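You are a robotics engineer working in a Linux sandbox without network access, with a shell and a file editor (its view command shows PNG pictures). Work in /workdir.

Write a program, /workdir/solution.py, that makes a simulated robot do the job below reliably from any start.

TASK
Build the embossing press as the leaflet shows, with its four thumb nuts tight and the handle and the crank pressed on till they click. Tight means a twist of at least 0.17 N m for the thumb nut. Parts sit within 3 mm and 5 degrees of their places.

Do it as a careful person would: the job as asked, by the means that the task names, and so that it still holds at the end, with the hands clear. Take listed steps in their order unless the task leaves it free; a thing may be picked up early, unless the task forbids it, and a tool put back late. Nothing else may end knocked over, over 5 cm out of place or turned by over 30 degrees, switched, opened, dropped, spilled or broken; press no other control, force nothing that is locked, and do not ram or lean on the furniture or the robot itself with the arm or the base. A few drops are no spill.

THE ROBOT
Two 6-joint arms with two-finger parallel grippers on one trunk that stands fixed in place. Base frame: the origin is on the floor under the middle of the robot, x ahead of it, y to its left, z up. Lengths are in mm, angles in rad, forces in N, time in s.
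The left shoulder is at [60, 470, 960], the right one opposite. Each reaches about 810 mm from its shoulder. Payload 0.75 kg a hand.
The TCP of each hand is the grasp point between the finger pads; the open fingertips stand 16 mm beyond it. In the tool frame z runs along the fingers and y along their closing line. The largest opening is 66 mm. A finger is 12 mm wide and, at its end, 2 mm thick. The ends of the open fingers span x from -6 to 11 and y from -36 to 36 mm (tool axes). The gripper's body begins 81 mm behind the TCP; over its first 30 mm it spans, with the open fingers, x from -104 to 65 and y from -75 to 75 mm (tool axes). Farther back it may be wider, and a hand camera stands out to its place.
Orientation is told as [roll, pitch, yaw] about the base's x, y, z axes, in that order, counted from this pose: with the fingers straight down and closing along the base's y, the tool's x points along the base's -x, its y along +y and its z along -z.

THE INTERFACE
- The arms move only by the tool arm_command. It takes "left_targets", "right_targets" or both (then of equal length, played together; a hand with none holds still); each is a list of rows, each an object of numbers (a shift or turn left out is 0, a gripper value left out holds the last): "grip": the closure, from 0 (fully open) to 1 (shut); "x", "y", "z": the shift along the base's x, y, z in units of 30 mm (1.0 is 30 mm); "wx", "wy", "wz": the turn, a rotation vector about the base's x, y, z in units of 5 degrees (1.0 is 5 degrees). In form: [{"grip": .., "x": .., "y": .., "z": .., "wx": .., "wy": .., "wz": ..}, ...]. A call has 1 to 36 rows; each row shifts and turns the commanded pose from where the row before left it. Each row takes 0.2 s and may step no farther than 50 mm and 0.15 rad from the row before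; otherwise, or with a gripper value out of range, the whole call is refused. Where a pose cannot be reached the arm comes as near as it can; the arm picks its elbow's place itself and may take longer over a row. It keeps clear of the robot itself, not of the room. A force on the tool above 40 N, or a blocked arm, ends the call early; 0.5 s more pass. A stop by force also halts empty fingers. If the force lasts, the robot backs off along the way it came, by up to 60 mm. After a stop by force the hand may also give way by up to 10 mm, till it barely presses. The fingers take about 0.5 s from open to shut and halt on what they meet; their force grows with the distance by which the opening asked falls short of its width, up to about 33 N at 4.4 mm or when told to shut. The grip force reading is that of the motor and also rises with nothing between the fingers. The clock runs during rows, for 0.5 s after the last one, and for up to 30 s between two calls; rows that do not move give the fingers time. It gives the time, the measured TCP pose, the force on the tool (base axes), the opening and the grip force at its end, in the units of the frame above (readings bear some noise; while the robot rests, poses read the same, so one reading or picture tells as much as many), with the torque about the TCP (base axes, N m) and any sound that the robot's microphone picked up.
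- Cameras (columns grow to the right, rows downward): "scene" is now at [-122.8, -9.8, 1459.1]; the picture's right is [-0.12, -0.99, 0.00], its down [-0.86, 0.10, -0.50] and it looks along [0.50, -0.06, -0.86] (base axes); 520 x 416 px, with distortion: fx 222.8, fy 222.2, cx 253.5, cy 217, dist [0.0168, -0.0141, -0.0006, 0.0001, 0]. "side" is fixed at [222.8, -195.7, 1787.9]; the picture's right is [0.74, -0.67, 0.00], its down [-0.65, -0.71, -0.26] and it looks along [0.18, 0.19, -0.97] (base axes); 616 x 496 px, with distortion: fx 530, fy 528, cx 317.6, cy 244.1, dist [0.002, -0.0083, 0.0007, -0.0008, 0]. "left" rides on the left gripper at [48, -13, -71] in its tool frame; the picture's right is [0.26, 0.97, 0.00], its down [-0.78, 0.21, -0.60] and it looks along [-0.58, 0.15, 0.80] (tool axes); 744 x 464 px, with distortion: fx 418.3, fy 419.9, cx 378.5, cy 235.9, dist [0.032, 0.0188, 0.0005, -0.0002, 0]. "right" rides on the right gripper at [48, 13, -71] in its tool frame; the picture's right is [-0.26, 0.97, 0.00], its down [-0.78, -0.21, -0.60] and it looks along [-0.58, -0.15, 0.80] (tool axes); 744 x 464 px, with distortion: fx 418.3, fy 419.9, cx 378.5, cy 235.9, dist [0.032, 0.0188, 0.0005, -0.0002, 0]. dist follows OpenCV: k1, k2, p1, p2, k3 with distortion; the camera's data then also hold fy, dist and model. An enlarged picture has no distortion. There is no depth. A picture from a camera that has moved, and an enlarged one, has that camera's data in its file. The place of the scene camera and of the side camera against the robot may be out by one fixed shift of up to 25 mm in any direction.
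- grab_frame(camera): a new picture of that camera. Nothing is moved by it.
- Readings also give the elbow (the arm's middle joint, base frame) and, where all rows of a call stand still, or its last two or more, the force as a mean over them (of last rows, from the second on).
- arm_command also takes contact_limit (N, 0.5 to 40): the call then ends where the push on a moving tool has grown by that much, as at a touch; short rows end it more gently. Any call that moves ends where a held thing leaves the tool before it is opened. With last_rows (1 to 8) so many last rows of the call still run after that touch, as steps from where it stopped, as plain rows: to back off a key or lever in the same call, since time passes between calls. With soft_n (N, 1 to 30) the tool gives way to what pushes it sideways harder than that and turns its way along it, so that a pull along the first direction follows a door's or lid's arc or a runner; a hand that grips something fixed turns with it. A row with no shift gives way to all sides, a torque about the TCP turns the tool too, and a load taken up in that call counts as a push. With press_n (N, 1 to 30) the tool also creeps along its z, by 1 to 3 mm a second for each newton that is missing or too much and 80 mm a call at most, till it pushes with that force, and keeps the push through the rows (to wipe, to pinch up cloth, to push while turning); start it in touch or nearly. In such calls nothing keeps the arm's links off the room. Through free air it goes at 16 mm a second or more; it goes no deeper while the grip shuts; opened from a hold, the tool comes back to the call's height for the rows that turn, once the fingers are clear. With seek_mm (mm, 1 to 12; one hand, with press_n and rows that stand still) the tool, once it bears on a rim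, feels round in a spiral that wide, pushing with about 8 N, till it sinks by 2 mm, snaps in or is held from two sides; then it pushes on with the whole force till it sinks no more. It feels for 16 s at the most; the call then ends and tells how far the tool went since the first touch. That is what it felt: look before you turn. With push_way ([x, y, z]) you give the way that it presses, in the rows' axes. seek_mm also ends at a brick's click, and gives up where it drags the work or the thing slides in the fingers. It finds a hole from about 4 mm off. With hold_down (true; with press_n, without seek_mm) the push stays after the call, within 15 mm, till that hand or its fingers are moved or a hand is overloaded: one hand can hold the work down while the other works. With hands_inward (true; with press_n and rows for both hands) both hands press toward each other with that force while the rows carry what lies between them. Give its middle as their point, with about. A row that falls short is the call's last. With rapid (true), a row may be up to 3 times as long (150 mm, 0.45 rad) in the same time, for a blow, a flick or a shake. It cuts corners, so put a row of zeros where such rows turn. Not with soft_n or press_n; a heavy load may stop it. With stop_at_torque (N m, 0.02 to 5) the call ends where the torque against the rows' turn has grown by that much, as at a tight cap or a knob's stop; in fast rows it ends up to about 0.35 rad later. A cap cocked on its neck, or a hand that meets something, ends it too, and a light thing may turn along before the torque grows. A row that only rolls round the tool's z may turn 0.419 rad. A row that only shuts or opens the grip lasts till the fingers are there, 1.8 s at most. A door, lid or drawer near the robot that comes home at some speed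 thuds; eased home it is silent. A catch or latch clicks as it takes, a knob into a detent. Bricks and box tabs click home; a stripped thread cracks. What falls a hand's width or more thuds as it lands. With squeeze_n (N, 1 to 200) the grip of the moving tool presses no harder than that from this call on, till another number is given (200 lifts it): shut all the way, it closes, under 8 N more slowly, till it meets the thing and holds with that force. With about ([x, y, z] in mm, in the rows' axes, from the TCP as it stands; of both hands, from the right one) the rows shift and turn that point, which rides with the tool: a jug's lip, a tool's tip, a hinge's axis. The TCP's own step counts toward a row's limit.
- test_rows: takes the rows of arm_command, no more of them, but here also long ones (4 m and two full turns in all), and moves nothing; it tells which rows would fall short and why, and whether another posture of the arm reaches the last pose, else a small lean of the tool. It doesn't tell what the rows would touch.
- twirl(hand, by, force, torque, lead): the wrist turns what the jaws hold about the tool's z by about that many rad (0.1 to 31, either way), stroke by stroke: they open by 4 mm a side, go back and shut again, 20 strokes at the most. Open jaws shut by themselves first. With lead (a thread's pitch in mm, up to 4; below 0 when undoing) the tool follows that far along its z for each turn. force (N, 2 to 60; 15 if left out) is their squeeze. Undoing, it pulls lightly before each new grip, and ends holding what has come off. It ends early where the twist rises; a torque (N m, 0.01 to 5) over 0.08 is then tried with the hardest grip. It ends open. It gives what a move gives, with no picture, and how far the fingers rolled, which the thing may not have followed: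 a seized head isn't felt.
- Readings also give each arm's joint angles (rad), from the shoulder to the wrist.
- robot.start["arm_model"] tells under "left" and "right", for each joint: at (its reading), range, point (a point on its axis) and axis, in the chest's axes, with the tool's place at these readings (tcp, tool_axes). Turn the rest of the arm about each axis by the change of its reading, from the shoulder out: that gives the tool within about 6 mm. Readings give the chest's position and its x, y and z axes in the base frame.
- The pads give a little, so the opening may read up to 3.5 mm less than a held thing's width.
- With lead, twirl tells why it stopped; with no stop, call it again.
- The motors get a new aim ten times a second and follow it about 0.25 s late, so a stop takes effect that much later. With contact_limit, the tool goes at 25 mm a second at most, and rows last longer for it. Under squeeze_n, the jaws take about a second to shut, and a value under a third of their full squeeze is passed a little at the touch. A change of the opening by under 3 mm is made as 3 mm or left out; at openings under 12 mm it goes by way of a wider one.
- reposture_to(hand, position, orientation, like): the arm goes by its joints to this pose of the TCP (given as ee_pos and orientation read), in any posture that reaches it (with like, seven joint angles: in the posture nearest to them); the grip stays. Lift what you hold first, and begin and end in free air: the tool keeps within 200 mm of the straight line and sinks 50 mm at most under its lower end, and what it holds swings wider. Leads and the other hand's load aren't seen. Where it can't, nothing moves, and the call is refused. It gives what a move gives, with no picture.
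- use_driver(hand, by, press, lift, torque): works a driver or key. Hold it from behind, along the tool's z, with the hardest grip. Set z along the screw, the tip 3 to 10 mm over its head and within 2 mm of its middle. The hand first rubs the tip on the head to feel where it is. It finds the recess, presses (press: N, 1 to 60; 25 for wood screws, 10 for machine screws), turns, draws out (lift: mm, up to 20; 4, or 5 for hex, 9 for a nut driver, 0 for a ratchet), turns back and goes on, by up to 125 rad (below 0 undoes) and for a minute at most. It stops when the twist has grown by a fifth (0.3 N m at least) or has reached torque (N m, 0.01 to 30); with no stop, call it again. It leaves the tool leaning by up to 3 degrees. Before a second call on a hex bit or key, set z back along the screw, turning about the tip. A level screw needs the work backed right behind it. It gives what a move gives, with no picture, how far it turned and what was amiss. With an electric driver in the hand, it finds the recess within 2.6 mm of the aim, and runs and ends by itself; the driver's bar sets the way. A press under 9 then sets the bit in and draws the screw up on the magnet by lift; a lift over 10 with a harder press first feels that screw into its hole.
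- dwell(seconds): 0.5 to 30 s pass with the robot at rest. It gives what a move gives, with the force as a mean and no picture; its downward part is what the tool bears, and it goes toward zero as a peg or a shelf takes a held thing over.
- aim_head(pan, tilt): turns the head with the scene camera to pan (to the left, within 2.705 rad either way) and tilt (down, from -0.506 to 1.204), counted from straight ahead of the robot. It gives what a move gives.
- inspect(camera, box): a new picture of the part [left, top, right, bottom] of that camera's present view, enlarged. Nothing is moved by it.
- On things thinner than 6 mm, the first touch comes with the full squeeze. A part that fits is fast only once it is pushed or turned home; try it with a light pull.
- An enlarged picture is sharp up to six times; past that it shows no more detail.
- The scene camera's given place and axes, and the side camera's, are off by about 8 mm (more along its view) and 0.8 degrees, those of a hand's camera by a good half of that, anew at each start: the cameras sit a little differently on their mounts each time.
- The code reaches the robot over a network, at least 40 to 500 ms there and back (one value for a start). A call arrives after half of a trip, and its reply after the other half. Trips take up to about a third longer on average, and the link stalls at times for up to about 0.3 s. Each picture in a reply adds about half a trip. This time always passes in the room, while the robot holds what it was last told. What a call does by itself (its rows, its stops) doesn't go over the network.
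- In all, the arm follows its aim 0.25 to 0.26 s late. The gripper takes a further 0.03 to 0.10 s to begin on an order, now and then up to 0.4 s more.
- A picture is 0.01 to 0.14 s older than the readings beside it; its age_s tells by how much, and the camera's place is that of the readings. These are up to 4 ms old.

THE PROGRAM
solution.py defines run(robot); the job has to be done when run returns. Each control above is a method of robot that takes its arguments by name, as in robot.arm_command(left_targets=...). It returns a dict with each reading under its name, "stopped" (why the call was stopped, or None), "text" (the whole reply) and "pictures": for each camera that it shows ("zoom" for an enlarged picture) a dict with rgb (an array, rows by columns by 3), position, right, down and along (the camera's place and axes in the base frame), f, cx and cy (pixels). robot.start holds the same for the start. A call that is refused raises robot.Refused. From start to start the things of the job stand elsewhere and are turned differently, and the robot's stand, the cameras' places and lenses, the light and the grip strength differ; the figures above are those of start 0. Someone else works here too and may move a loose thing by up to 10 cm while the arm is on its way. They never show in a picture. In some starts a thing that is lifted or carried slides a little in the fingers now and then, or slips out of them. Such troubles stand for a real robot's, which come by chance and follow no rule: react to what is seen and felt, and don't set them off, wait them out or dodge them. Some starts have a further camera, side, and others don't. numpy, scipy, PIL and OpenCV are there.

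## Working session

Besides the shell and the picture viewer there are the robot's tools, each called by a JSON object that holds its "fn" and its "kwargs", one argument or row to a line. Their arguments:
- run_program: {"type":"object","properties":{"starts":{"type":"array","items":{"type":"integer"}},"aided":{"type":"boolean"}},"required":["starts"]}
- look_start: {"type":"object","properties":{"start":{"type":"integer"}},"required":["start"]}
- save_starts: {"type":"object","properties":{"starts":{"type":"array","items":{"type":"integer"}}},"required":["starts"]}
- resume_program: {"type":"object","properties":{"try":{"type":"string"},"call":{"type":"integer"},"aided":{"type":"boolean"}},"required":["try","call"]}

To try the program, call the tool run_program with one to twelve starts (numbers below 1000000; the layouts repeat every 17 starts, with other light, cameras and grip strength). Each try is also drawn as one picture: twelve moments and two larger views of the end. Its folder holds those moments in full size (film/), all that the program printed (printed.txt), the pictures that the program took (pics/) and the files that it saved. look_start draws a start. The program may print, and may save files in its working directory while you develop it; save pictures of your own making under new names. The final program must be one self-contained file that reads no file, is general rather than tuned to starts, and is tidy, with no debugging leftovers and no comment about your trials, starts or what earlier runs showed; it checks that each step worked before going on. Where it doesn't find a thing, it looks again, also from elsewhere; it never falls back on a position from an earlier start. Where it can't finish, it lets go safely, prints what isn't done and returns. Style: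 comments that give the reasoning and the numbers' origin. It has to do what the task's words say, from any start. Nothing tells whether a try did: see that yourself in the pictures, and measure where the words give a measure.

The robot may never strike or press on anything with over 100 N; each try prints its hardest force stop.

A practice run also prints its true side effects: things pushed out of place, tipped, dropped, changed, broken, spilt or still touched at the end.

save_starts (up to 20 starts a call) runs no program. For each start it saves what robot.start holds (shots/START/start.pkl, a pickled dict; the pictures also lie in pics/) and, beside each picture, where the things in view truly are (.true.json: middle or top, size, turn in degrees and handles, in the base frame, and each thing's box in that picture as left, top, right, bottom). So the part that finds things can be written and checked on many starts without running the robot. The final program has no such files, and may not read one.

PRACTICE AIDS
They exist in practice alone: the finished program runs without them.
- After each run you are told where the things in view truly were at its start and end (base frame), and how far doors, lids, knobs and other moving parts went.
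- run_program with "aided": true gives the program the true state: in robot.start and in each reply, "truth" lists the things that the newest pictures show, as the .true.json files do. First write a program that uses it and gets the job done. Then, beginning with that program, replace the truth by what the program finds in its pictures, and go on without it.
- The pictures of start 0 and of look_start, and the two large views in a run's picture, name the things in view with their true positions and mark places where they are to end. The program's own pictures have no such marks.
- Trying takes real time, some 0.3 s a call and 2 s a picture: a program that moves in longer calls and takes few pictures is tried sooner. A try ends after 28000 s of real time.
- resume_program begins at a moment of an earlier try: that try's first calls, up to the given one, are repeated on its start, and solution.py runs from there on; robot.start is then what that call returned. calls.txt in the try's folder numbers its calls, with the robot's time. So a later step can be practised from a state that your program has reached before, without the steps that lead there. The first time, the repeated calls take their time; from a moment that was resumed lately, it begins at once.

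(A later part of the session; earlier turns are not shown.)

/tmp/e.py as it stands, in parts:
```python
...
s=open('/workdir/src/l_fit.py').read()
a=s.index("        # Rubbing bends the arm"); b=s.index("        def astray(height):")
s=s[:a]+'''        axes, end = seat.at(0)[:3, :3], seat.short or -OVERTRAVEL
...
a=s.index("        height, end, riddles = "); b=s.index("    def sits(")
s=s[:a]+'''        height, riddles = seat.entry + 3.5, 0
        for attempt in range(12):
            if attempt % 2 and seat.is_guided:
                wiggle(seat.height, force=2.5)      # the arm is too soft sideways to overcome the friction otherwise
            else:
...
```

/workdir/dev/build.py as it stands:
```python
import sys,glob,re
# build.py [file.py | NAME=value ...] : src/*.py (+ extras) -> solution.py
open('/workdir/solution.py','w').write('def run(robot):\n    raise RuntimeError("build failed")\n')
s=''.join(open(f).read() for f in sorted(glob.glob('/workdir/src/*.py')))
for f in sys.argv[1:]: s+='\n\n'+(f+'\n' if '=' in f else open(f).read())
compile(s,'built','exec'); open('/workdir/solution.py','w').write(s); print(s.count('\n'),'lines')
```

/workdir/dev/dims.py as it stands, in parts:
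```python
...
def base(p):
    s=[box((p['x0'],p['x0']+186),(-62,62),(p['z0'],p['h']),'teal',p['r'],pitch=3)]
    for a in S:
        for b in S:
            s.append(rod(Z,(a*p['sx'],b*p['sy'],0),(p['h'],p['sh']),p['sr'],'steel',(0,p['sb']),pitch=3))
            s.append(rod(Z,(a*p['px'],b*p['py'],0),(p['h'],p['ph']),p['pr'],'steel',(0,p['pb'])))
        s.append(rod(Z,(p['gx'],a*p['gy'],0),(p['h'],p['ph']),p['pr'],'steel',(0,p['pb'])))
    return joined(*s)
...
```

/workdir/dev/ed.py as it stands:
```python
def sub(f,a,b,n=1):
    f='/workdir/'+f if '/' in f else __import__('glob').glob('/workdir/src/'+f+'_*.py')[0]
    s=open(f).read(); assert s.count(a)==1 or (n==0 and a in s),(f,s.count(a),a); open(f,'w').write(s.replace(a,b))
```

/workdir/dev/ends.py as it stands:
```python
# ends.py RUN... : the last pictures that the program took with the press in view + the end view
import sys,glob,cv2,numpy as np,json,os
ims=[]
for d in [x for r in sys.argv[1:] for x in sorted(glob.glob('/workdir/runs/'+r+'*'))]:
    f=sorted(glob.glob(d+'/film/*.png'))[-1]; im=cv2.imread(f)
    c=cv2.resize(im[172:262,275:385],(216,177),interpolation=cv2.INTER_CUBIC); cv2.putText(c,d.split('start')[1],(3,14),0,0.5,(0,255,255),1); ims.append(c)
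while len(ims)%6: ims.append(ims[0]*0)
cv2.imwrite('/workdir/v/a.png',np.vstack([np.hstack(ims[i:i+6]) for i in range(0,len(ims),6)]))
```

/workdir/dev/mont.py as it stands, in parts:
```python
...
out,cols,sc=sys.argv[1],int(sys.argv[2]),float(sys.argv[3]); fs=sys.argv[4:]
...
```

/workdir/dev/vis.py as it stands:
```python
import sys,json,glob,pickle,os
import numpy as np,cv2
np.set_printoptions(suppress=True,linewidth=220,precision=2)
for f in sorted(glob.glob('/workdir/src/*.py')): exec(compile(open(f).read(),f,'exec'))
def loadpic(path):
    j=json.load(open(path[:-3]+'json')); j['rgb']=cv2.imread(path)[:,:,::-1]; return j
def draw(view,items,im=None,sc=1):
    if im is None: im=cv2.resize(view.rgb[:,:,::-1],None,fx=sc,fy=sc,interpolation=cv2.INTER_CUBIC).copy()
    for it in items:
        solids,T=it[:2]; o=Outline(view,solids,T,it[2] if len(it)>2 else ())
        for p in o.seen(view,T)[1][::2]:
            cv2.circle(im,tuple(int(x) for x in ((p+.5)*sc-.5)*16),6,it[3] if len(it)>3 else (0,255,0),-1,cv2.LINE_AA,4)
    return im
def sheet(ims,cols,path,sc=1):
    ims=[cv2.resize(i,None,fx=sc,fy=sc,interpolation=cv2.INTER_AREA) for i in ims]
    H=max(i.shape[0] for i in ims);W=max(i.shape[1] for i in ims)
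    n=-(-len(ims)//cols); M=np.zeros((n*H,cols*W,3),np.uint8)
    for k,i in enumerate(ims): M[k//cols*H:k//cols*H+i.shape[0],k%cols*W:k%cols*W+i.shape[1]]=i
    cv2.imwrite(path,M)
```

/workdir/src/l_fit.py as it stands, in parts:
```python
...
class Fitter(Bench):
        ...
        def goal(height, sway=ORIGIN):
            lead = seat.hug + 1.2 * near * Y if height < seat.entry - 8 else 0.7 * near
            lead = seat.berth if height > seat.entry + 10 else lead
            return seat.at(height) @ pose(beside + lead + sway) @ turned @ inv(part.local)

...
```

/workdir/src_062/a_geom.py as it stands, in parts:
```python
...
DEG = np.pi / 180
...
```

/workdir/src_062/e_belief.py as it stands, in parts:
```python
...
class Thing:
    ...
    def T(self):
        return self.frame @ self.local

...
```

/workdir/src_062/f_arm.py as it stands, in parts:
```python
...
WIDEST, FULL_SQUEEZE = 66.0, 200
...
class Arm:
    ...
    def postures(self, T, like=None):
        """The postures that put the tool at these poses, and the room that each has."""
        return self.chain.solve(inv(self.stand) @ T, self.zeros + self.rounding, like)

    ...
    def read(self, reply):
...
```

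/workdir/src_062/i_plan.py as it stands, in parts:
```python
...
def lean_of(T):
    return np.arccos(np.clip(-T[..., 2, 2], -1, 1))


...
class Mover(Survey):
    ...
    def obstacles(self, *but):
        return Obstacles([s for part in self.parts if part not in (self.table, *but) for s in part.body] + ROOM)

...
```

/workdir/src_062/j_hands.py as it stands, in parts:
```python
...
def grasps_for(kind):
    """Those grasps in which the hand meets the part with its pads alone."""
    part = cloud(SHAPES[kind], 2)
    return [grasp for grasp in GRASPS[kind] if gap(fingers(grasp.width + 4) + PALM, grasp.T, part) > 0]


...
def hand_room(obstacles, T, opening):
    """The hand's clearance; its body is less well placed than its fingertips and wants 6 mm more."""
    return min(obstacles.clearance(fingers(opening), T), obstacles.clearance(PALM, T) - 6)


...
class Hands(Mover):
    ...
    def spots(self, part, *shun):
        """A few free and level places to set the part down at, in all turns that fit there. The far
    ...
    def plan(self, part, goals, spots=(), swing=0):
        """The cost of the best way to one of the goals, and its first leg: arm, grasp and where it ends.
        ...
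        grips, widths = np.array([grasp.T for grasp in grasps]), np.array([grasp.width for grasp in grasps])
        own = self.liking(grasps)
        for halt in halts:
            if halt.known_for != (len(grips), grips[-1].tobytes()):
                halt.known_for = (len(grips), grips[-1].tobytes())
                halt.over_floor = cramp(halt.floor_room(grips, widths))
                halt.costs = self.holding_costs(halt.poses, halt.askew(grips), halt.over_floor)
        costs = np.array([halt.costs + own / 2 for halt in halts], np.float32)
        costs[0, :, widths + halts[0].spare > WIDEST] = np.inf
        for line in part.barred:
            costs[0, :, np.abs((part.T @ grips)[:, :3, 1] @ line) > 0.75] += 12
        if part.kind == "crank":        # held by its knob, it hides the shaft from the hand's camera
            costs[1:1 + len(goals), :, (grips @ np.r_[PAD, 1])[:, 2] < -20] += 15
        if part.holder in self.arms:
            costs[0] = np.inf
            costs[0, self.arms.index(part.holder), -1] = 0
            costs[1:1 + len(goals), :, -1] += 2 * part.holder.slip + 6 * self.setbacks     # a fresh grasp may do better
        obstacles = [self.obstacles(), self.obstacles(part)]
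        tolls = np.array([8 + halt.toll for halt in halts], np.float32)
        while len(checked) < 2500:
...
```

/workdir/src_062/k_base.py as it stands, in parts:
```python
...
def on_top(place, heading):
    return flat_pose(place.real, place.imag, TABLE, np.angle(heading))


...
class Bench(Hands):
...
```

View /workdir/v/a.png

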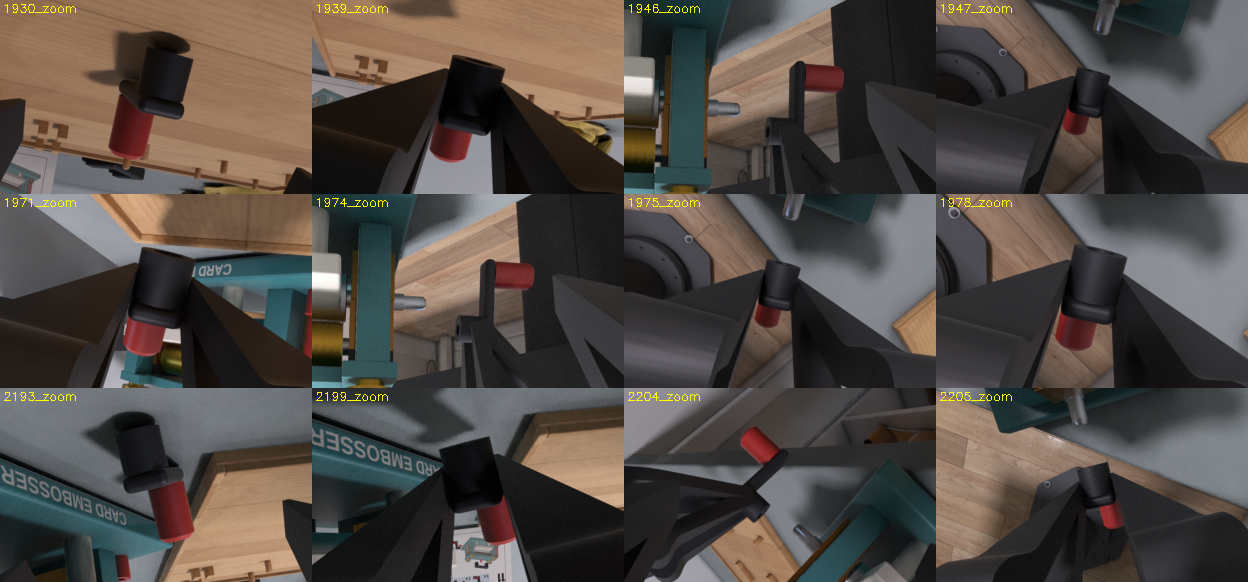

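```bash
cd /workdir; cat src/d_chain.py | sed -n 30,72p; python - <<'E'
L=[l.split() for l in open('runs/062_start96/calls.txt') if l[0].isdigit()]
t0=0;out=[]
for l in L:
    n,t=int(l[0]),float(l[1]); d=t-t0;t0=t
    if 640<n<900:
        out.append({'arm_command':'a','inspect':'[%d]'%n,'reposture_to':'R'}.get(l[3],l[3])+('(%.0f)'%d if d>4 else ''))
print(''.join(out))
E
dev/pic.sh 062_start96 6 0.29 2185 2203 2204 2206 2221 2222 2224 2239 2241 2243 2245 2260 2261 2263 2279 2281 2283 2285
```

```text
        self.tool = pose(np.array(model["tcp"]) + chest, u @ vt)
        self.shoulder, self.elbow, self.wrist = self.points[[1, 2, 4]]
        self.wrist_in_tool = apply(inv(self.tool), self.wrist)

    def links(self, q):
        """The tool's pose, and a point and the axis of each joint."""
        R, t, points, axes = np.eye(3), np.zeros(3), [], []
        for point, axis, angle in zip(self.points, self.axes, q - self.at):
            points.append(R @ point + t)
            axes.append(R @ axis)
            R = R @ rot(axis * angle)
            t = points[-1] - R @ point
        return pose(t, R) @ self.tool, np.array(points), np.array(axes)

    def pose(self, q):
        return self.links(q)[0]

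    def jacobian(self, q):
        T, points, axes = self.links(q)
        return np.c_[np.cross(axes, T[:3, 3] - points), axes].T

    def solve(self, T, zeros, like=None):
        """The angles for one pose or many, with the elbow up and the forearm rolled like that posture's or else
        not right over; and the room (rad) that each has to a joint's end, a stretched elbow or a straight wrist."""
        a = self.axes
        upper, fore = self.elbow - self.shoulder, self.wrist - self.elbow
        goal = T[..., :3, :3] @ self.wrist_in_tool + T[..., :3, 3] - self.shoulder
        cosine = (norm(goal) ** 2 - upper @ upper - fore @ fore) / (2 * norm(upper) * norm(fore))
        swing = angle_about(a[0], upper + fore, goal)
        bend = np.arccos(np.clip(cosine, -1, 1)) - angle_about(a[2], upper, fore)
        lift = angle_about(a[1], upper + spun(a[2], bend, fore), spun(a[0], -swing, goal))
        wanted = (T[..., :3, :3] @ (axis @ self.tool[:3, :3]) for axis in a[4:])
        across, along = (spun(a[2], -bend, spun(a[1], -lift, spun(a[0], -swing, axis))) for axis in wanted)
        pitch = np.arccos(np.clip(along @ a[3], -1, 1)) - np.arccos(a[3] @ a[5])
        twist = angle_about(a[3], spun(a[4], pitch, a[5]), along)
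        roll = angle_about(a[5], a[4], spun(a[4], -pitch, spun(a[3], -twist, across)))
        q = wrap(self.at + np.stack([swing, lift, bend, twist, pitch, roll], -1))
        keep = np.abs(q[..., 3:4]) < 2 if like is None else np.cos(q[..., 3:4] - like[3]) > 0
        q = np.where(keep, q, q * (1, 1, 1, 1, -1, 1) + (0, 0, 0, np.pi, 0, np.pi))
        straight, q = np.minimum(q[..., 2] - 0.2, np.abs(q[..., 4]) - 0.12), wrap(q - zeros)
        tucked = 0.6 + 3 * np.sin(q[..., 0]) * np.sin(q[..., 1])    # the elbow may stand out 60 mm: a wall is near
        room = np.min([np.minimum(q - self.low, self.high - q).min(-1), straight, tucked], axis=0)
        return q, np.where(cosine < 1, room, -1)
aa[643]a[645]aaaaaa[652]aa[655]aa[658]aaaaaaa[666]a[668]aaaaa[674]aRa[678][679]aaaaaaaaaaaaaa[694][695]aa[698][699]aa[702][703]aaaaa[709][710]a(12)[712]aaaaa[718]aRa(6)a(6)[723][724]aaaaaa[731][732]a[734][735]aa[738][739]aaaaa[745][746]a(11)a[749]aaaaaaa[757]aa[760][761]aaaaaaaa[770][771]aaaaaa[778][779]a[781][782]aa[785][786]a(6)a[789][790]aaaaa[796][797]a(5)[799]aaaaaa[806]a(4)aaaaaaaa(6)RaR[819][820][821]a[823]a[825]aaaa[830]a(5)a(5)[833][834]aaaaaa[841][842]aa[845][846]aa[849][850]aaaaa[856][857]a[859]aaaaa[865]aa(6)a(8)a[870][871]aa[874][875]aa[878][879]aaaaa[885][886]aa[889][890]aaaaaaa[898]a
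(402, 1296, 3)
```

View /workdir/v/a.png

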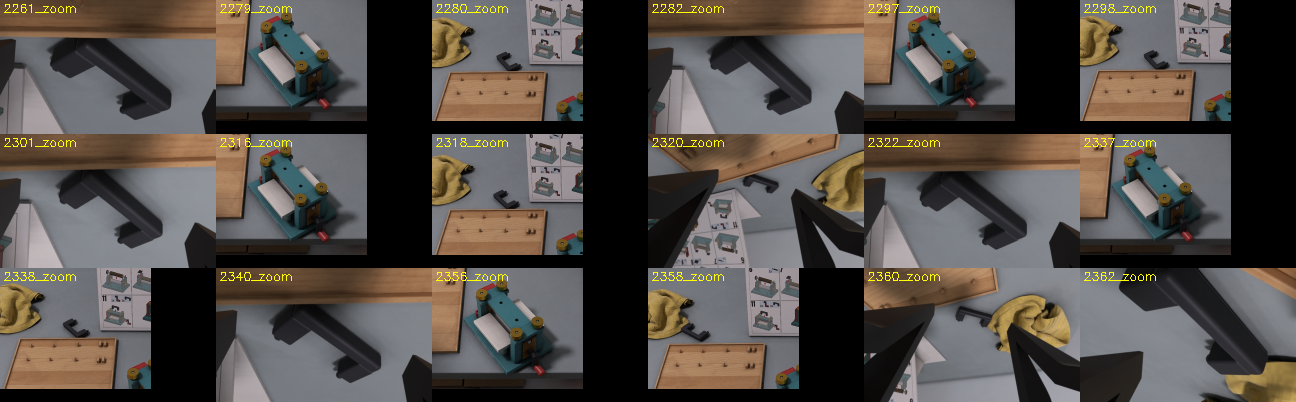

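```bash
cd /workdir; python - <<'E'
exec(open('dev/ed.py').read())
sub('j','''        costs[0, :, widths + halts[0].spare > WIDEST] = np.inf
''','''        costs[0, :, widths + halts[0].spare > WIDEST] = np.inf
        # At full stretch a slight slip puts the goal out of reach, so a strained posture costs more with each setback.
        costs[1:1 + len(goals)] += (np.clip([goal.costs for goal in goals], 4, 10) - 4) * min(self.setbacks, 6)
''')
E
cat > /tmp/x96.py <<'E'
BX,BY,BA=map(float,os.environ.get('B','444,0,-146').split(','))
def set_base(s): s.base.local=on_top(BX+1j*BY,np.exp(1j*BA*DEG))
Bench.set_base=set_base
def fetch(self,parts,goals):
    part=parts[0]
    for self.setbacks in range(5):
        sp=self.spots(part); t=time.time(); r=self.plan(part,goals,sp)
        gs=grasps_for(part.kind); halts=[None,*goals,*sp]
        desc=[]
        for f,h,l in LAST[0][1]:
            side,i=divmod(h,len(gs)); H=halts[l]; a=self.arms[side]
            desc.append('%s>%s c%.1f lean%.0f room%.2f hr%.1f'%(a.name,H.T[:2,3],H.costs[side,i],lean_of(H.T@gs[i].T)/DEG,a.postures(H.poses@gs[i].T)[1].min(),hand_room(self.obstacles(part),H.T@gs[i].T,gs[i].width+2)))
        print('S',self.setbacks,'%.1f'%r[0],desc,'%.0fs'%(time.time()-t))
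    sys.exit()
LAST=[0]; _ch=cheapest
def cheapest(*a): LAST[0]=_ch(*a); return LAST[0]
Hands.fetch=fetch
E
(ONLY=crank,base OMP_NUM_THREADS=1 X=/tmp/x96.py python dev/mock.py 11 > /tmp/a.txt & ONLY=guard,base OMP_NUM_THREADS=1 X=/tmp/x96.py python dev/mock.py 11 >/tmp/b.txt; wait); cat /tmp/a.txt /tmp/b.txt
```

```text
S 0 34.9 ['left>[466. 180.] c3.3 lean43 room0.23 hr7.6', 'left>[374. -47.] c6.1 lean25 room0.08 hr5.1'] 1s
S 1 34.9 ['left>[ 389. -158.] c6.7 lean43 room0.10 hr-0.5', 'right>[374. -47.] c1.1 lean23 room0.32 hr5.1'] 1s
S 2 38.0 ['left>[466. 180.] c3.5 lean52 room0.33 hr7.8', 'left>[374. -47.] c2.3 lean18 room0.15 hr5.0'] 1s
S 3 41.1 ['left>[466. 180.] c3.3 lean43 room0.23 hr7.6', 'left>[374. -47.] c2.3 lean18 room0.15 hr5.0'] 1s
S 4 37.2 ['left>[ 389. -158.] c6.7 lean43 room0.10 hr-0.5', 'right>[374. -47.] c1.7 lean23 room0.25 hr5.1'] 1s
S 0 28.4 ['left>[595. 255.] c0.7 lean15 room0.36 hr19.0', 'left>[517.  49.] c1.6 lean18 room0.23 hr0.3'] 2s
S 1 30.5 ['left>[385. 165.] c0.7 lean15 room0.54 hr19.0', 'left>[517.  49.] c1.6 lean18 room0.23 hr0.3'] 1s
S 2 30.0 ['left>[385. 165.] c1.1 lean23 room0.48 hr19.0', 'left>[517.  49.] c1.6 lean18 room0.23 hr0.3'] 1s
S 3 29.6 ['left>[595. 255.] c0.7 lean15 room0.36 hr19.0', 'left>[517.  49.] c1.6 lean18 room0.23 hr0.3'] 1s
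S 4 30.6 ['left>[385. 165.] c0.7 lean15 room0.56 hr19.0', 'left>[517.  49.] c1.6 lean18 room0.23 hr0.3'] 1s
```

```bash
cd /workdir; python dev/build.py; awk 'length>120' solution.py; diff solution.py final_062.py; (OMP_NUM_THREADS=1 python dev/mock.py 9 | rev | cut -c1-90 | rev &  OMP_NUM_THREADS=1 python dev/mock.py 12 | rev | cut -c1-90 | rev; wait); cp solution.py final_063.py; cp -r src src_063
```

```text
2776 lines
1975,1976d1974
<         # At full stretch a slight slip puts the goal out of reach, so a strained posture costs more with each setback.
<         costs[1:1 + len(goals)] += (np.clip([goal.costs for goal in goals], 4, 10) - 4) * min(self.setbacks, 6)
bash: rev: command not found
bash: rev: command not found
bash: rev: command not found
bash: rev: command not found
Traceback (most recent call last):
  File "/workdir/dev/mock.py", line 87, in <module>
    print('##',n,'%.0fs cpu %.0fs sim'%(time.time()-t,ROWS[0]*.2),' '.join(OUT).replace(' >','>'),flush=True)
    ~~~~~^^^^^^^^^^^^^^^^^^^^^^^^^^^^^^^^^^^^^^^^^^^^^^^^^^^^^^^^^^^^^^^^^^^^^^^^^^^^^^^^^^^^^^^^^^^^^^^^^^^^
BrokenPipeError: [Errno 32] Broken pipe
Exception ignored on flushing sys.stdout:
BrokenPipeError: [Errno 32] Broken pipe
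Traceback (most recent call last):
  File "/workdir/dev/mock.py", line 87, in <module>
    print('##',n,'%.0fs cpu %.0fs sim'%(time.time()-t,ROWS[0]*.2),' '.join(OUT).replace(' >','>'),flush=True)
    ~~~~~^^^^^^^^^^^^^^^^^^^^^^^^^^^^^^^^^^^^^^^^^^^^^^^^^^^^^^^^^^^^^^^^^^^^^^^^^^^^^^^^^^^^^^^^^^^^^^^^^^^^
BrokenPipeError: [Errno 32] Broken pipe
Exception ignored on flushing sys.stdout:
BrokenPipeError: [Errno 32] Broken pipe
```

```bash
cd /workdir; (OMP_NUM_THREADS=1 python dev/mock.py 9 | tail -c 120 &  OMP_NUM_THREADS=1 python dev/mock.py 12 | tail -c 120; wait); sed -n 1,45p src/a_geom.py; grep -n '#\|"""' src/a_geom.py src/c_vision.py src/e_belief.py src/g_sight.py | grep -v -- '------' | cut -d: -f3- | sed 's/^ *//' | cut -c1-170 | tail -n +8
```

```text
30 cra:L53>[382.  60.] cra:R22>45 REPOSTURE press:L25 press:R60 han:L35(-0.8)>[355.  72.] han:R23 REPOSTURE>68 press:R0
n:L1/330 nut:L5>15 turn:R1/338 cra:L52>[322. 150.] cra:R37>30 press:L0 press:R60 REPOSTURE han:L12>7 REPOSTURE press:R0
"""Build the embossing press in the order of its leaflet.

The arms are soft and their readings are some millimetres and degrees off, while the parts fit
with under a millimetre of play. So the program keeps a model of every part, of both arms and of
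the cameras, and corrects them all together (a Kalman filter) by matching the models' edges to
pictures. Each part is taken with a grasp that suits its seat, lowered while both hands' cameras
watch, and looked at again once it is let go. After a setback the step is tried anew from what
the cameras then show.

Lengths are in mm, angles in rad unless degrees are named, forces in N.
"""

import functools
import itertools
from contextlib import suppress

import cv2
import numpy as np
from scipy.ndimage import map_coordinates
from scipy.optimize import least_squares
from scipy.spatial import ConvexHull
from scipy.spatial.transform import Rotation

# ----------------------------------------------------------------------------------------------
# Poses: 4 x 4 matrices in mm. A "step" is a shift and a rotation vector, both in the outer axes,
# the turn being about the pose's own origin.
# ----------------------------------------------------------------------------------------------

X, Y, Z = np.eye(3)
DEG = np.pi / 180


def rot(vector):
    return cv2.Rodrigues(np.asarray(vector, float))[0]


def rotvec(matrix):
    return Rotation.from_matrix(matrix[:3, :3]).as_rotvec()


def norm(v):
    return np.sqrt((np.asarray(v, float) ** 2).sum(-1))


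def unit(v):
"""A convex solid: bounding planes (outward normal, offset), and samples of its edges.
"""
"""The rim of a rod or of a hole in a face whose normal is axis. A hole shows only with its face."""
"""A box with rounded edges; holes are (x, y, radius) and go through it along z."""
"""A round rod along one of the part's axes; its two ends may be bevelled, and it may be bored."""
"""How deep each point lies in the union; outside it is minus the distance, underrated at corners."""
"""Which points have a solid between them and the eye. A point's own solid doesn't count."""
"""One part from several solids: edges that lie in a seam or inside it are dropped."""
# Vision: a shape's edges are projected into a picture and drawn onto the picture's edges.
# Brightness and two colour differences. A shadow changes only the first, so it weighs less.
# The way in which those three change where a part of each colour ends.
"""An enlarged (so undistorted) picture, with the camera's pose as far as it is known."""
# Changes are taken relative to the level midway across an edge, so that edges in the shade
# count like lit ones and none is shifted. The 14 grey levels keep the grain of dark areas down.
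self.faint = 1.3 * np.median(norm(self.slopes[0][::3, ::3])) + 0.003      # above the picture's grain
"""For 8 directions, how clearly an edge runs near each cell of that many pixels (0 to 1)."""
"""How much each pixel is of that colour, from -1 to 1. The bounds lie between the kit's
colours as they cluster in hue and saturation; brightness counts against the picture's median."""
shaded_teal = ramp(np.abs(h - 125), 85, 65) * ramp(s, 0.1, 0.2) * ramp(v, 0.7, 0.55)    # lit by the wood
patch = np.ones((45, 45), np.uint8)     # wider than a small part
"""Gains that undo a camera's colour cast, from a picture whose brighter half is the wall. That is
white but for 3 % of warmth from the floor. Another 3 % change with the view, and are let be."""
"""The edge samples of a shape at pose T that the view should show."""
keep &= ~(crease & (edges[:, 12] > 0.9))        # a well rounded crease shows no sharp line
"""World points, their pixels, and the edges' outward normals in the picture."""
"""The shift in pixels, within reach, that lays the outline best on edges; and its score."""
score = score * (1 - 0.12 * (rows ** 2 + columns ** 2) / max(n, 1) ** 2)    # of equals, the nearer
"""The strongest edges across each sample: their offsets in pixels and their clearness (0 to 1)."""
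"""How far each sample moves across its edge, in pixels, for a step of the shape."""
"""A fitted pose, the information that the picture gave on it, and how well edges were found."""
"""Robust Gauss-Newton from T, held toward the prior pose with its covariance.
"""
# Neighbouring samples share their errors, so all of them together count as 40 at most.
slack = 0.8 + 0.1 * view.f / norm(world - view.eye)[:, None]     # the shapes are good to 0.1 mm
"""The shift in pixels, within reach mm, that lays a shape on edges; how finely it is known; its score."""
"""Fit a shape, searching round its prior pose as widely as the doubt about it asks."""
# The likeliest shift in space for a given shift in the picture, and the doubt about the depth that is left.
# Guesses lie so close that from one to the next the outline turns by 6 mm or grows by 3 %.
"""A window of the picture in which each pixel tells which solid shows there, counted from 1."""
"""A view's colours. Pixels that known things cover never speak against a shape, and for it
only if it may lie on top of them and they are of another colour."""
"""Slide a shape level by up to reach pixels till its colours fill it and end at its outline.
Gives the score (1 is perfect, an even surface gets a third at best) and the pose."""
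"""Pixels at which a patch of the colour, about size pixels across, stands out."""
# What is known about where things are: one Kalman filter over the arms' errors, the cameras'
# mounts and the parts' poses. So every look at a part also calibrates the arm that looks.
"""Turns a step about one point into the same motion about the point that far from it."""
"""A part or a camera. Its pose is kept in the axes of its holder: an arm, a part, or the room."""
self.misses = 0     # how often in a row a hand has come for it in vain
self.barred = []    # the closing lines with which the fingers then met something beside it
"""The thing may have moved by about that much (room axes)."""
"""The thing is now at T, give or take cov (room axes), and moves with that holder."""
"""How the thing's pose, as seen from the other, changes with all the unknowns."""
"""Take in a fit that was made with doubt(thing, camera) as its prior."""
for _ in range(2):      # the second round makes up for the first being linear
# Looking at things.
TABLE = 740.0       # heights count from the table's top; a different stand shows as an error of the arms
# A right fit finds about 90 % of a part's edges, and one on wood grain or on a neighbour up to 68 %.
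# It takes 73 % to believe that a part has moved: less if its shape is less plain, more if little of it shows.
"""An enlarged picture that holds the points with a margin (mm), or else the whole view."""
extent = self.size * np.clip(((high - low) / self.size).max(), 1 / 6, 1)    # sharp up to six times
"""Those solids that come near the line of sight to a shape with these corners."""
"""The robot's arms and cameras, and the parts that it knows of."""
"""All that is known and could hide the thing from this view's camera."""
"""Learn where the hand's camera sits from its dark fingers against a bright wall; gives the misfit (pixels).
So near the lens they show up to 70 pixels off, so their ends are first drawn onto the silhouette."""
"""Find the thing near where it should be, and learn from that. Tells whether it is there.
"""
```

{"fn": "run_program", "kwargs": {
  "starts": [68,72,94,80,98,99]
}}

```text
start 68: the program ran to its end; ended at 2840 s after 1842 calls; force stops 0; side effects: none; picture: runs/063_start68/film.png
truly, at the start (base frame, mm): press base middle [516.0, -57.0, 795.0], turned -13.0 degrees; side frame middle [603.0, 342.0, 782.0], turned -90.0 degrees; side frame middle [603.0, 284.0, 782.0], turned -90.0 degrees; bronze bearing block middle [533.0, 343.0, 760.0], turned -126.0 degrees; bronze bearing block middle [517.0, 281.0, 760.0], turned -90.0 degrees; bronze bearing block middle [517.0, 219.0, 760.0], turned -90.0 degrees; bronze bearing block middle [432.0, 60.0, 754.0], turned 80.0 degrees; pressure pad middle [451.0, 343.0, 751.0], turned -90.0 degrees; pressure pad middle [451.0, 281.0, 751.0], turned -90.0 degrees; plain steel roller middle [626.0, -335.0, 762.0], turned 0.0 degrees; ribbed brass roller middle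 [570.0, -326.0, 762.0], turned 0.0 degrees; feed plate middle [397.0, -268.0, 766.0], turned -90.0 degrees; feed plate middle [343.0, -406.0, 764.0], turned -4.0 degrees; gear guard middle [603.0, 220.0, 784.0], turned -90.0 degrees; top bridge middle [491.0, -330.0, 759.0], turned -90.0 degrees; thumb nut middle [389.0, 343.0, 753.0], turned -90.0 degrees
truly, at the end (base frame, mm): press base middle [424.0, 9.0, 795.0], turned -123.0 degrees; side frame middle [382.0, -54.0, 792.0], turned -123.0 degrees; side frame middle [455.0, 58.0, 792.0], turned -123.0 degrees; bronze bearing block middle [381.0, -54.0, 804.0], turned -123.0 degrees; bronze bearing block middle [455.0, 58.0, 776.0], turned -123.0 degrees; bronze bearing block middle [382.0, -54.0, 776.0], turned -123.0 degrees; bronze bearing block middle [455.0, 58.0, 804.0], turned -123.0 degrees; pressure pad middle [455.0, 58.0, 823.0], turned -123.0 degrees; pressure pad middle [381.0, -54.0, 823.0], turned 57.0 degrees; plain steel roller middle [417.0, -1.0, 784.0], turned -33.0 degrees; ribbed brass roller middle [420.0, 5.0, 812.0], turned 147.0 degrees; feed plate middle [386.0, 23.0, 776.0], turned 57.0 degrees; feed plate middle [451.0, -20.0, 776.0], turned -123.0 degrees; gear guard middle [467.0, 75.0, 794.0], turned -122.0 degrees; top bridge middle [419.0, 1.0, 833.0], turned -123.0 degrees; thumb nut middle [361.0, -40.0, 844.0], turned -128.0 degrees
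Next: the base.
Setback: stopped in row 7 (right hand): the held thing left the tool; the commanded pose is now the measured one.
Next: the side frames.
Next: the steel roller with its blocks.
Next: the brass roller with its blocks.
Next: the pads.
Next: the guard and the feed plates.
Next: the bridge.
Next: the thumb nuts.
Setback: stopped in row 6 (left hand): the held thing left the tool; the commanded pose is now the measured one.
Setback: the nut is nowhere to be seen.
Next: the crank.
Next: the handle.
Setback: the fingers missed the handle.
Setback: the fingers missed the handle.
The press is built.

start 72: the program ran to its end; ended at 3428 s after 1944 calls; force stops 0; side effects: none; picture: runs/063_start72/film.png
truly, at the start (base frame, mm): press base middle [475.0, -64.0, 795.0], turned -89.0 degrees; side frame middle [553.0, 292.0, 782.0], turned -90.0 degrees; side frame middle [553.0, 234.0, 782.0], turned -90.0 degrees; bronze bearing block middle [467.0, 293.0, 760.0], turned -90.0 degrees; bronze bearing block middle [449.0, 221.0, 760.0], turned -162.0 degrees; bronze bearing block middle [467.0, 169.0, 760.0], turned -90.0 degrees; bronze bearing block middle [372.0, 22.0, 754.0], turned 32.0 degrees; pressure pad middle [413.0, 291.0, 751.0], turned -36.0 degrees; pressure pad middle [391.0, 203.0, 751.0], turned -87.0 degrees; plain steel roller middle [576.0, -386.0, 762.0], turned 0.0 degrees; ribbed brass roller middle [520.0, -376.0, 762.0], turned 0.0 degrees; feed plate middle [302.0, -327.0, 764.0], turned -62.0 degrees; feed plate middle [328.0, -466.0, 766.0], turned -66.0 degrees; gear guard middle [553.0, 170.0, 784.0], turned -90.0 degrees; top bridge middle [441.0, -380.0, 759.0], turned -90.0 degrees;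 thumb nut middle [351.0, 294.0, 753.0], turned 28.0 degrees
truly, at the end (base frame, mm): press base middle [392.0, -68.0, 795.0], turned -129.0 degrees; side frame middle [343.0, -126.0, 792.0], turned -129.0 degrees; side frame middle [428.0, -24.0, 792.0], turned -130.0 degrees; bronze bearing block middle [428.0, -23.0, 804.0], turned -130.0 degrees; bronze bearing block middle [428.0, -23.0, 776.0], turned -130.0 degrees; bronze bearing block middle [344.0, -126.0, 776.0], turned -129.0 degrees; bronze bearing block middle [343.0, -126.0, 804.0], turned 51.0 degrees; pressure pad middle [428.0, -23.0, 823.0], turned -130.0 degrees; pressure pad middle [343.0, -126.0, 823.0], turned -129.0 degrees; plain steel roller middle [383.0, -78.0, 784.0], turned -40.0 degrees; ribbed brass roller middle [389.0, -71.0, 812.0], turned -40.0 degrees; feed plate middle [356.0, -51.0, 776.0], turned 51.0 degrees; feed plate middle [416.0, -99.0, 776.0], turned -129.0 degrees; gear guard middle [442.0, -8.0, 794.0], turned -129.0 degrees; top bridge middle [386.0, -76.0, 833.0], turned 51.0 degrees; thumb nut middle [324.0, -110.0, 844.0], turned 144.0 degrees
Next: the base.
Setback: the nut lies otherwise than it seemed.
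Next: the side frames.
Next: the steel roller with its blocks.
Next: the brass roller with its blocks.
Next: the pads.
Next: the guard and the feed plates.
Setback: stopped in row 6 (left hand): the held thing left the tool; the commanded pose is now the measured one.
Setback: stopped in row 7 (right hand): the held thing left the tool; the commanded pose is now the measured one.
Next: the bridge.
Next: the thumb nuts.
Setback: the fingers missed the nut.
Setback: the nut isn't where it should be.
Next: the crank.
Setback: the right arm has no free way.
Setback: the crank isn't where it should be.
Next: the handle.
The press is built.

start 94: the program ran to its end; ended at 2303 s after 1503 calls; force stops 0; side effects: press handle is still touched; picture: runs/063_start94/film.png
truly, at the start (base frame, mm): press base middle [476.0, -101.0, 795.0], turned -95.0 degrees; side frame middle [553.0, 292.0, 782.0], turned -90.0 degrees; side frame middle [553.0, 234.0, 782.0], turned -90.0 degrees; bronze bearing block middle [455.0, 288.0, 760.0], turned -7.0 degrees; bronze bearing block middle [467.0, 231.0, 760.0], turned -90.0 degrees; bronze bearing block middle [467.0, 169.0, 760.0], turned -90.0 degrees; bronze bearing block middle [415.0, 38.0, 754.0], turned -93.0 degrees; pressure pad middle [401.0, 293.0, 751.0], turned -90.0 degrees; pressure pad middle [401.0, 231.0, 751.0], turned -90.0 degrees; plain steel roller middle [576.0, -385.0, 762.0], turned 0.0 degrees; ribbed brass roller middle [520.0, -376.0, 762.0], turned 0.0 degrees; feed plate middle [317.0, -328.0, 764.0], turned 1.0 degrees; feed plate middle [347.0, -442.0, 766.0], turned -90.0 degrees; gear guard middle [553.0, 170.0, 784.0], turned -90.0 degrees; top bridge middle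 [441.0, -380.0, 759.0], turned -90.0 degrees; thumb nut middle [339.0, 293.0, 753.0], turned -90.0 degrees
truly, at the end (base frame, mm): press base middle [425.0, -5.0, 795.0], turned -126.0 degrees; side frame middle [459.0, 42.0, 792.0], turned -126.0 degrees; side frame middle [381.0, -67.0, 792.0], turned -126.0 degrees; bronze bearing block middle [459.0, 42.0, 776.0], turned -126.0 degrees; bronze bearing block middle [459.0, 42.0, 804.0], turned -126.0 degrees; bronze bearing block middle [381.0, -67.0, 776.0], turned -126.0 degrees; bronze bearing block middle [381.0, -67.0, 804.0], turned -126.0 degrees; pressure pad middle [382.0, -67.0, 823.0], turned 54.0 degrees; pressure pad middle [459.0, 42.0, 823.0], turned -126.0 degrees; plain steel roller middle [418.0, -16.0, 784.0], turned -36.0 degrees; ribbed brass roller middle [423.0, -8.0, 812.0], turned -36.0 degrees; feed plate middle [452.0, -35.0, 776.0], turned 54.0 degrees; feed plate middle [389.0, 10.0, 776.0], turned 54.0 degrees; gear guard middle [472.0, 58.0, 794.0], turned -126.0 degrees; top bridge middle [419.0, -13.0, 833.0], turned 54.0 degrees; thumb nut middle [480.0, 26.0, 844.0], turned -34.0 degrees
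Next: the base.
Next: the side frames.
Next: the steel roller with its blocks.
Next: the brass roller with its blocks.
Next: the pads.
Next: the guard and the feed plates.
Next: the bridge.
Next: the thumb nuts.
Setback: the nut is nowhere to be seen.
Next: the crank.
Next: the handle.
The press is built.

start 80: the program ran to its end; ended at 2947 s after 1533 calls; force stops 1, the hardest at 40 N; side effects: none; picture: runs/063_start80/film.png
truly, at the start (base frame, mm): press base middle [448.0, -46.0, 795.0], turned -87.0 degrees; side frame middle [553.0, 342.0, 782.0], turned -90.0 degrees; side frame middle [553.0, 284.0, 782.0], turned -90.0 degrees; bronze bearing block middle [467.0, 343.0, 760.0], turned -90.0 degrees; bronze bearing block middle [453.0, 285.0, 760.0], turned 117.0 degrees; bronze bearing block middle [467.0, 219.0, 760.0], turned -90.0 degrees; bronze bearing block middle [467.0, 157.0, 760.0], turned -90.0 degrees; pressure pad middle [417.0, 355.0, 751.0], turned -32.0 degrees; pressure pad middle [401.0, 281.0, 751.0], turned -90.0 degrees; plain steel roller middle [572.0, -310.0, 762.0], turned 6.0 degrees; ribbed brass roller middle [516.0, -306.0, 762.0], turned 6.0 degrees; feed plate middle [319.0, -303.0, 764.0], turned -173.0 degrees; feed plate middle [343.0, -439.0, 764.0], turned -54.0 degrees; gear guard middle [553.0, 220.0, 784.0], turned -90.0 degrees; top bridge middle [437.0, -318.0, 759.0], turned -84.0 degrees; thumb nut middle [339.0, 343.0, 753.0], turned -90.0 degrees
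truly, at the end (base frame, mm): press base middle [345.0, -2.0, 795.0], turned -113.0 degrees; side frame middle [315.0, -72.0, 792.0], turned -113.0 degrees; side frame middle [367.0, 51.0, 792.0], turned 67.0 degrees; bronze bearing block middle [315.0, -72.0, 804.0], turned -113.0 degrees; bronze bearing block middle [367.0, 52.0, 776.0], turned -113.0 degrees; bronze bearing block middle [367.0, 52.0, 804.0], turned 67.0 degrees; bronze bearing block middle [316.0, -72.0, 776.0], turned -113.0 degrees; pressure pad middle [315.0, -72.0, 823.0], turned -113.0 degrees; pressure pad middle [367.0, 52.0, 823.0], turned 67.0 degrees; plain steel roller middle [340.0, -14.0, 784.0], turned 157.0 degrees; ribbed brass roller middle [342.0, -6.0, 812.0], turned -23.0 degrees; feed plate middle [305.0, 5.0, 776.0], turned -113.0 degrees; feed plate middle [377.0, -25.0, 776.0], turned 67.0 degrees; gear guard middle [375.0, 71.0, 794.0], turned -113.0 degrees; top bridge middle [340.0, -11.0, 833.0], turned 67.0 degrees; thumb nut middle [292.0, -61.0, 844.0], turned -148.0 degrees
Next: the base.
Next: the side frames.
Next: the steel roller with its blocks.
Setback: the block isn't where it should be.
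Next: the brass roller with its blocks.
Next: the pads.
Next: the guard and the feed plates.
Next: the bridge.
Next: the thumb nuts.
Next: the crank.
Setback: stopped in row 6 (right hand): the force on the tool passed its limit at 40 N (the readings are from after the stop); the commanded pose is now the measured one.
Setback: the right arm has left its way.
Next: the handle.
Setback: the handle isn't where it should be.
Setback: the handle isn't where it should be.
The press is built.

start 98: the program ran to its end; ended at 2451 s after 1766 calls; force stops 0; side effects: none; picture: runs/063_start98/film.png
truly, at the start (base frame, mm): press base middle [391.0, -59.0, 795.0], turned -106.0 degrees; side frame middle [553.0, 292.0, 782.0], turned -90.0 degrees; side frame middle [553.0, 234.0, 782.0], turned -90.0 degrees; bronze bearing block middle [467.0, 293.0, 760.0], turned -90.0 degrees; bronze bearing block middle [465.0, 217.0, 760.0], turned -178.0 degrees; bronze bearing block middle [467.0, 169.0, 760.0], turned -90.0 degrees; bronze bearing block middle [467.0, 107.0, 760.0], turned -90.0 degrees; pressure pad middle [336.0, 268.0, 751.0], turned -126.0 degrees; pressure pad middle [391.0, 250.0, 751.0], turned 33.0 degrees; plain steel roller middle [576.0, -393.0, 762.0], turned -3.0 degrees; ribbed brass roller middle [520.0, -380.0, 762.0], turned -3.0 degrees; feed plate middle [300.0, -310.0, 764.0], turned -65.0 degrees; feed plate middle [336.0, -454.0, 766.0], turned 72.0 degrees; gear guard middle [553.0, 170.0, 784.0], turned -90.0 degrees; top bridge middle [441.0, -380.0, 759.0], turned -93.0 degrees; thumb nut middle [330.0, 211.0, 753.0], turned 148.0 degrees
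truly, at the end (base frame, mm): press base middle [430.0, -49.0, 795.0], turned -123.0 degrees; side frame middle [461.0, -1.0, 792.0], turned -123.0 degrees; side frame middle [388.0, -112.0, 792.0], turned -123.0 degrees; bronze bearing block middle [462.0, 0.0, 776.0], turned -123.0 degrees; bronze bearing block middle [389.0, -112.0, 776.0], turned -123.0 degrees; bronze bearing block middle [461.0, 0.0, 804.0], turned -123.0 degrees; bronze bearing block middle [388.0, -112.0, 804.0], turned -123.0 degrees; pressure pad middle [389.0, -111.0, 823.0], turned 57.0 degrees; pressure pad middle [461.0, 0.0, 823.0], turned 57.0 degrees; plain steel roller middle [423.0, -59.0, 784.0], turned -33.0 degrees; ribbed brass roller middle [427.0, -52.0, 812.0], turned -33.0 degrees; feed plate middle [458.0, -78.0, 776.0], turned -124.0 degrees; feed plate middle [393.0, -35.0, 776.0], turned -123.0 degrees; gear guard middle [473.0, 17.0, 794.0], turned -123.0 degrees; top bridge middle [425.0, -55.0, 833.0], turned 57.0 degrees; thumb nut middle [368.0, -97.0, 844.0], turned 25.0 degrees
Next: the base.
Next: the side frames.
Next: the steel roller with its blocks.
Next: the brass roller with its blocks.
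Next: the pads.
Setback: the pad doesn't sit.
Next: the guard and the feed plates.
Next: the bridge.
Next: the thumb nuts.
Setback: the right arm doesn't reach.
Setback: the nut lies otherwise than it seemed.
Next: the crank.
Next: the handle.
The press is built.

start 99: the program ran to its end; ended at 2375 s after 1619 calls; force stops 0; side effects: none; picture: runs/063_start99/film.png
truly, at the start (base frame, mm): press base middle [475.0, -28.0, 795.0], turned -89.0 degrees; side frame middle [553.0, 342.0, 782.0], turned -90.0 degrees; side frame middle [553.0, 284.0, 782.0], turned -90.0 degrees; bronze bearing block middle [471.0, 313.0, 760.0], turned 58.0 degrees; bronze bearing block middle [414.0, 239.0, 760.0], turned -89.0 degrees; bronze bearing block middle [467.0, 219.0, 760.0], turned -90.0 degrees; bronze bearing block middle [375.0, 28.0, 754.0], turned -143.0 degrees; pressure pad middle [401.0, 343.0, 751.0], turned -90.0 degrees; pressure pad middle [401.0, 281.0, 751.0], turned -90.0 degrees; plain steel roller middle [564.0, -333.0, 762.0], turned 1.0 degrees; ribbed brass roller middle [508.0, -324.0, 762.0], turned 1.0 degrees; feed plate middle [331.0, -247.0, 766.0], turned -118.0 degrees; feed plate middle [330.0, -455.0, 764.0], turned 119.0 degrees; gear guard middle [553.0, 220.0, 784.0], turned -90.0 degrees; top bridge middle [429.0, -329.0, 759.0], turned -89.0 degrees; thumb nut middle [339.0, 343.0, 753.0], turned -90.0 degrees
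truly, at the end (base frame, mm): press base middle [356.0, -8.0, 795.0], turned -114.0 degrees; side frame middle [324.0, -77.0, 792.0], turned -114.0 degrees; side frame middle [379.0, 44.0, 792.0], turned 65.0 degrees; bronze bearing block middle [380.0, 45.0, 776.0], turned -114.0 degrees; bronze bearing block middle [379.0, 45.0, 804.0], turned 66.0 degrees; bronze bearing block middle [324.0, -78.0, 776.0], turned -114.0 degrees; pressure pad middle [380.0, 44.0, 823.0], turned 65.0 degrees; pressure pad middle [324.0, -77.0, 823.0], turned -114.0 degrees; plain steel roller middle [350.0, -20.0, 784.0], turned -24.0 degrees; ribbed brass roller middle [353.0, -12.0, 812.0], turned -25.0 degrees; feed plate middle [316.0, -1.0, 776.0], turned -114.0 degrees; feed plate middle [388.0, -33.0, 776.0], turned 66.0 degrees; gear guard middle [388.0, 63.0, 794.0], turned -114.0 degrees; top bridge middle [352.0, -16.0, 833.0], turned 66.0 degrees; thumb nut middle [403.0, 33.0, 844.0], turned 138.0 degrees; thumb nut middle [301.0, -66.0, 844.0], turned 84.0 degrees
Next: the base.
Next: the side frames.
Next: the steel roller with its blocks.
Setback: the block isn't where it should be.
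Next: the brass roller with its blocks.
Next: the pads.
Next: the guard and the feed plates.
Next: the bridge.
Next: the thumb nuts.
Next: the crank.
Next: the handle.
The press is built.
```

```bash
cd /workdir; python dev/ends.py 063; cat > dev/pat.py <<'E'
import sys
L=[l.split() for l in open('/workdir/runs/%s/calls.txt'%sys.argv[1]) if l[0].isdigit()]
t0=0;out=[]
for l in L:
    n,t=int(l[0]),float(l[1]); d=t-t0;t0=t
    if int(sys.argv[2])<=n<=int(sys.argv[3]):
        out.append({'arm_command':'a','inspect':'[%d]'%n,'reposture_to':'R'}.get(l[3],l[3])+('(%.0f)'%d if d>4 else ''))
print(''.join(out))
E
python dev/pat.py 063_start94 1330 1600
```

```text
a[1331][1332]a(7)[1334]aaaaaa[1341]a(8)a[1344]aaaaaaa[1352]a(8)a[1355]aaaaaaaa[1364]a(8)aa(8)a[1369][1370]aaaaa[1376][1377]aa[1380][1381]aa[1384][1385]aaaaa[1391][1392]a(6)a(7)[1395]aaaaaaaaaaaaRa[1410]aaaaaaaaaaaaaaa(10)a[1427]aaaaa[1433]a(5)[1435]aaaaaaa[1443]a(5)[1445]aaaaa[1451]a(8)a(6)aRa(5)[1457][1458]aaa[1462][1463]aaaaaa[1470][1471]aaaaa[1477][1478]aaaaa[1484][1485]a(8)[1487]aaaaaaaaaaaaaaaa
```

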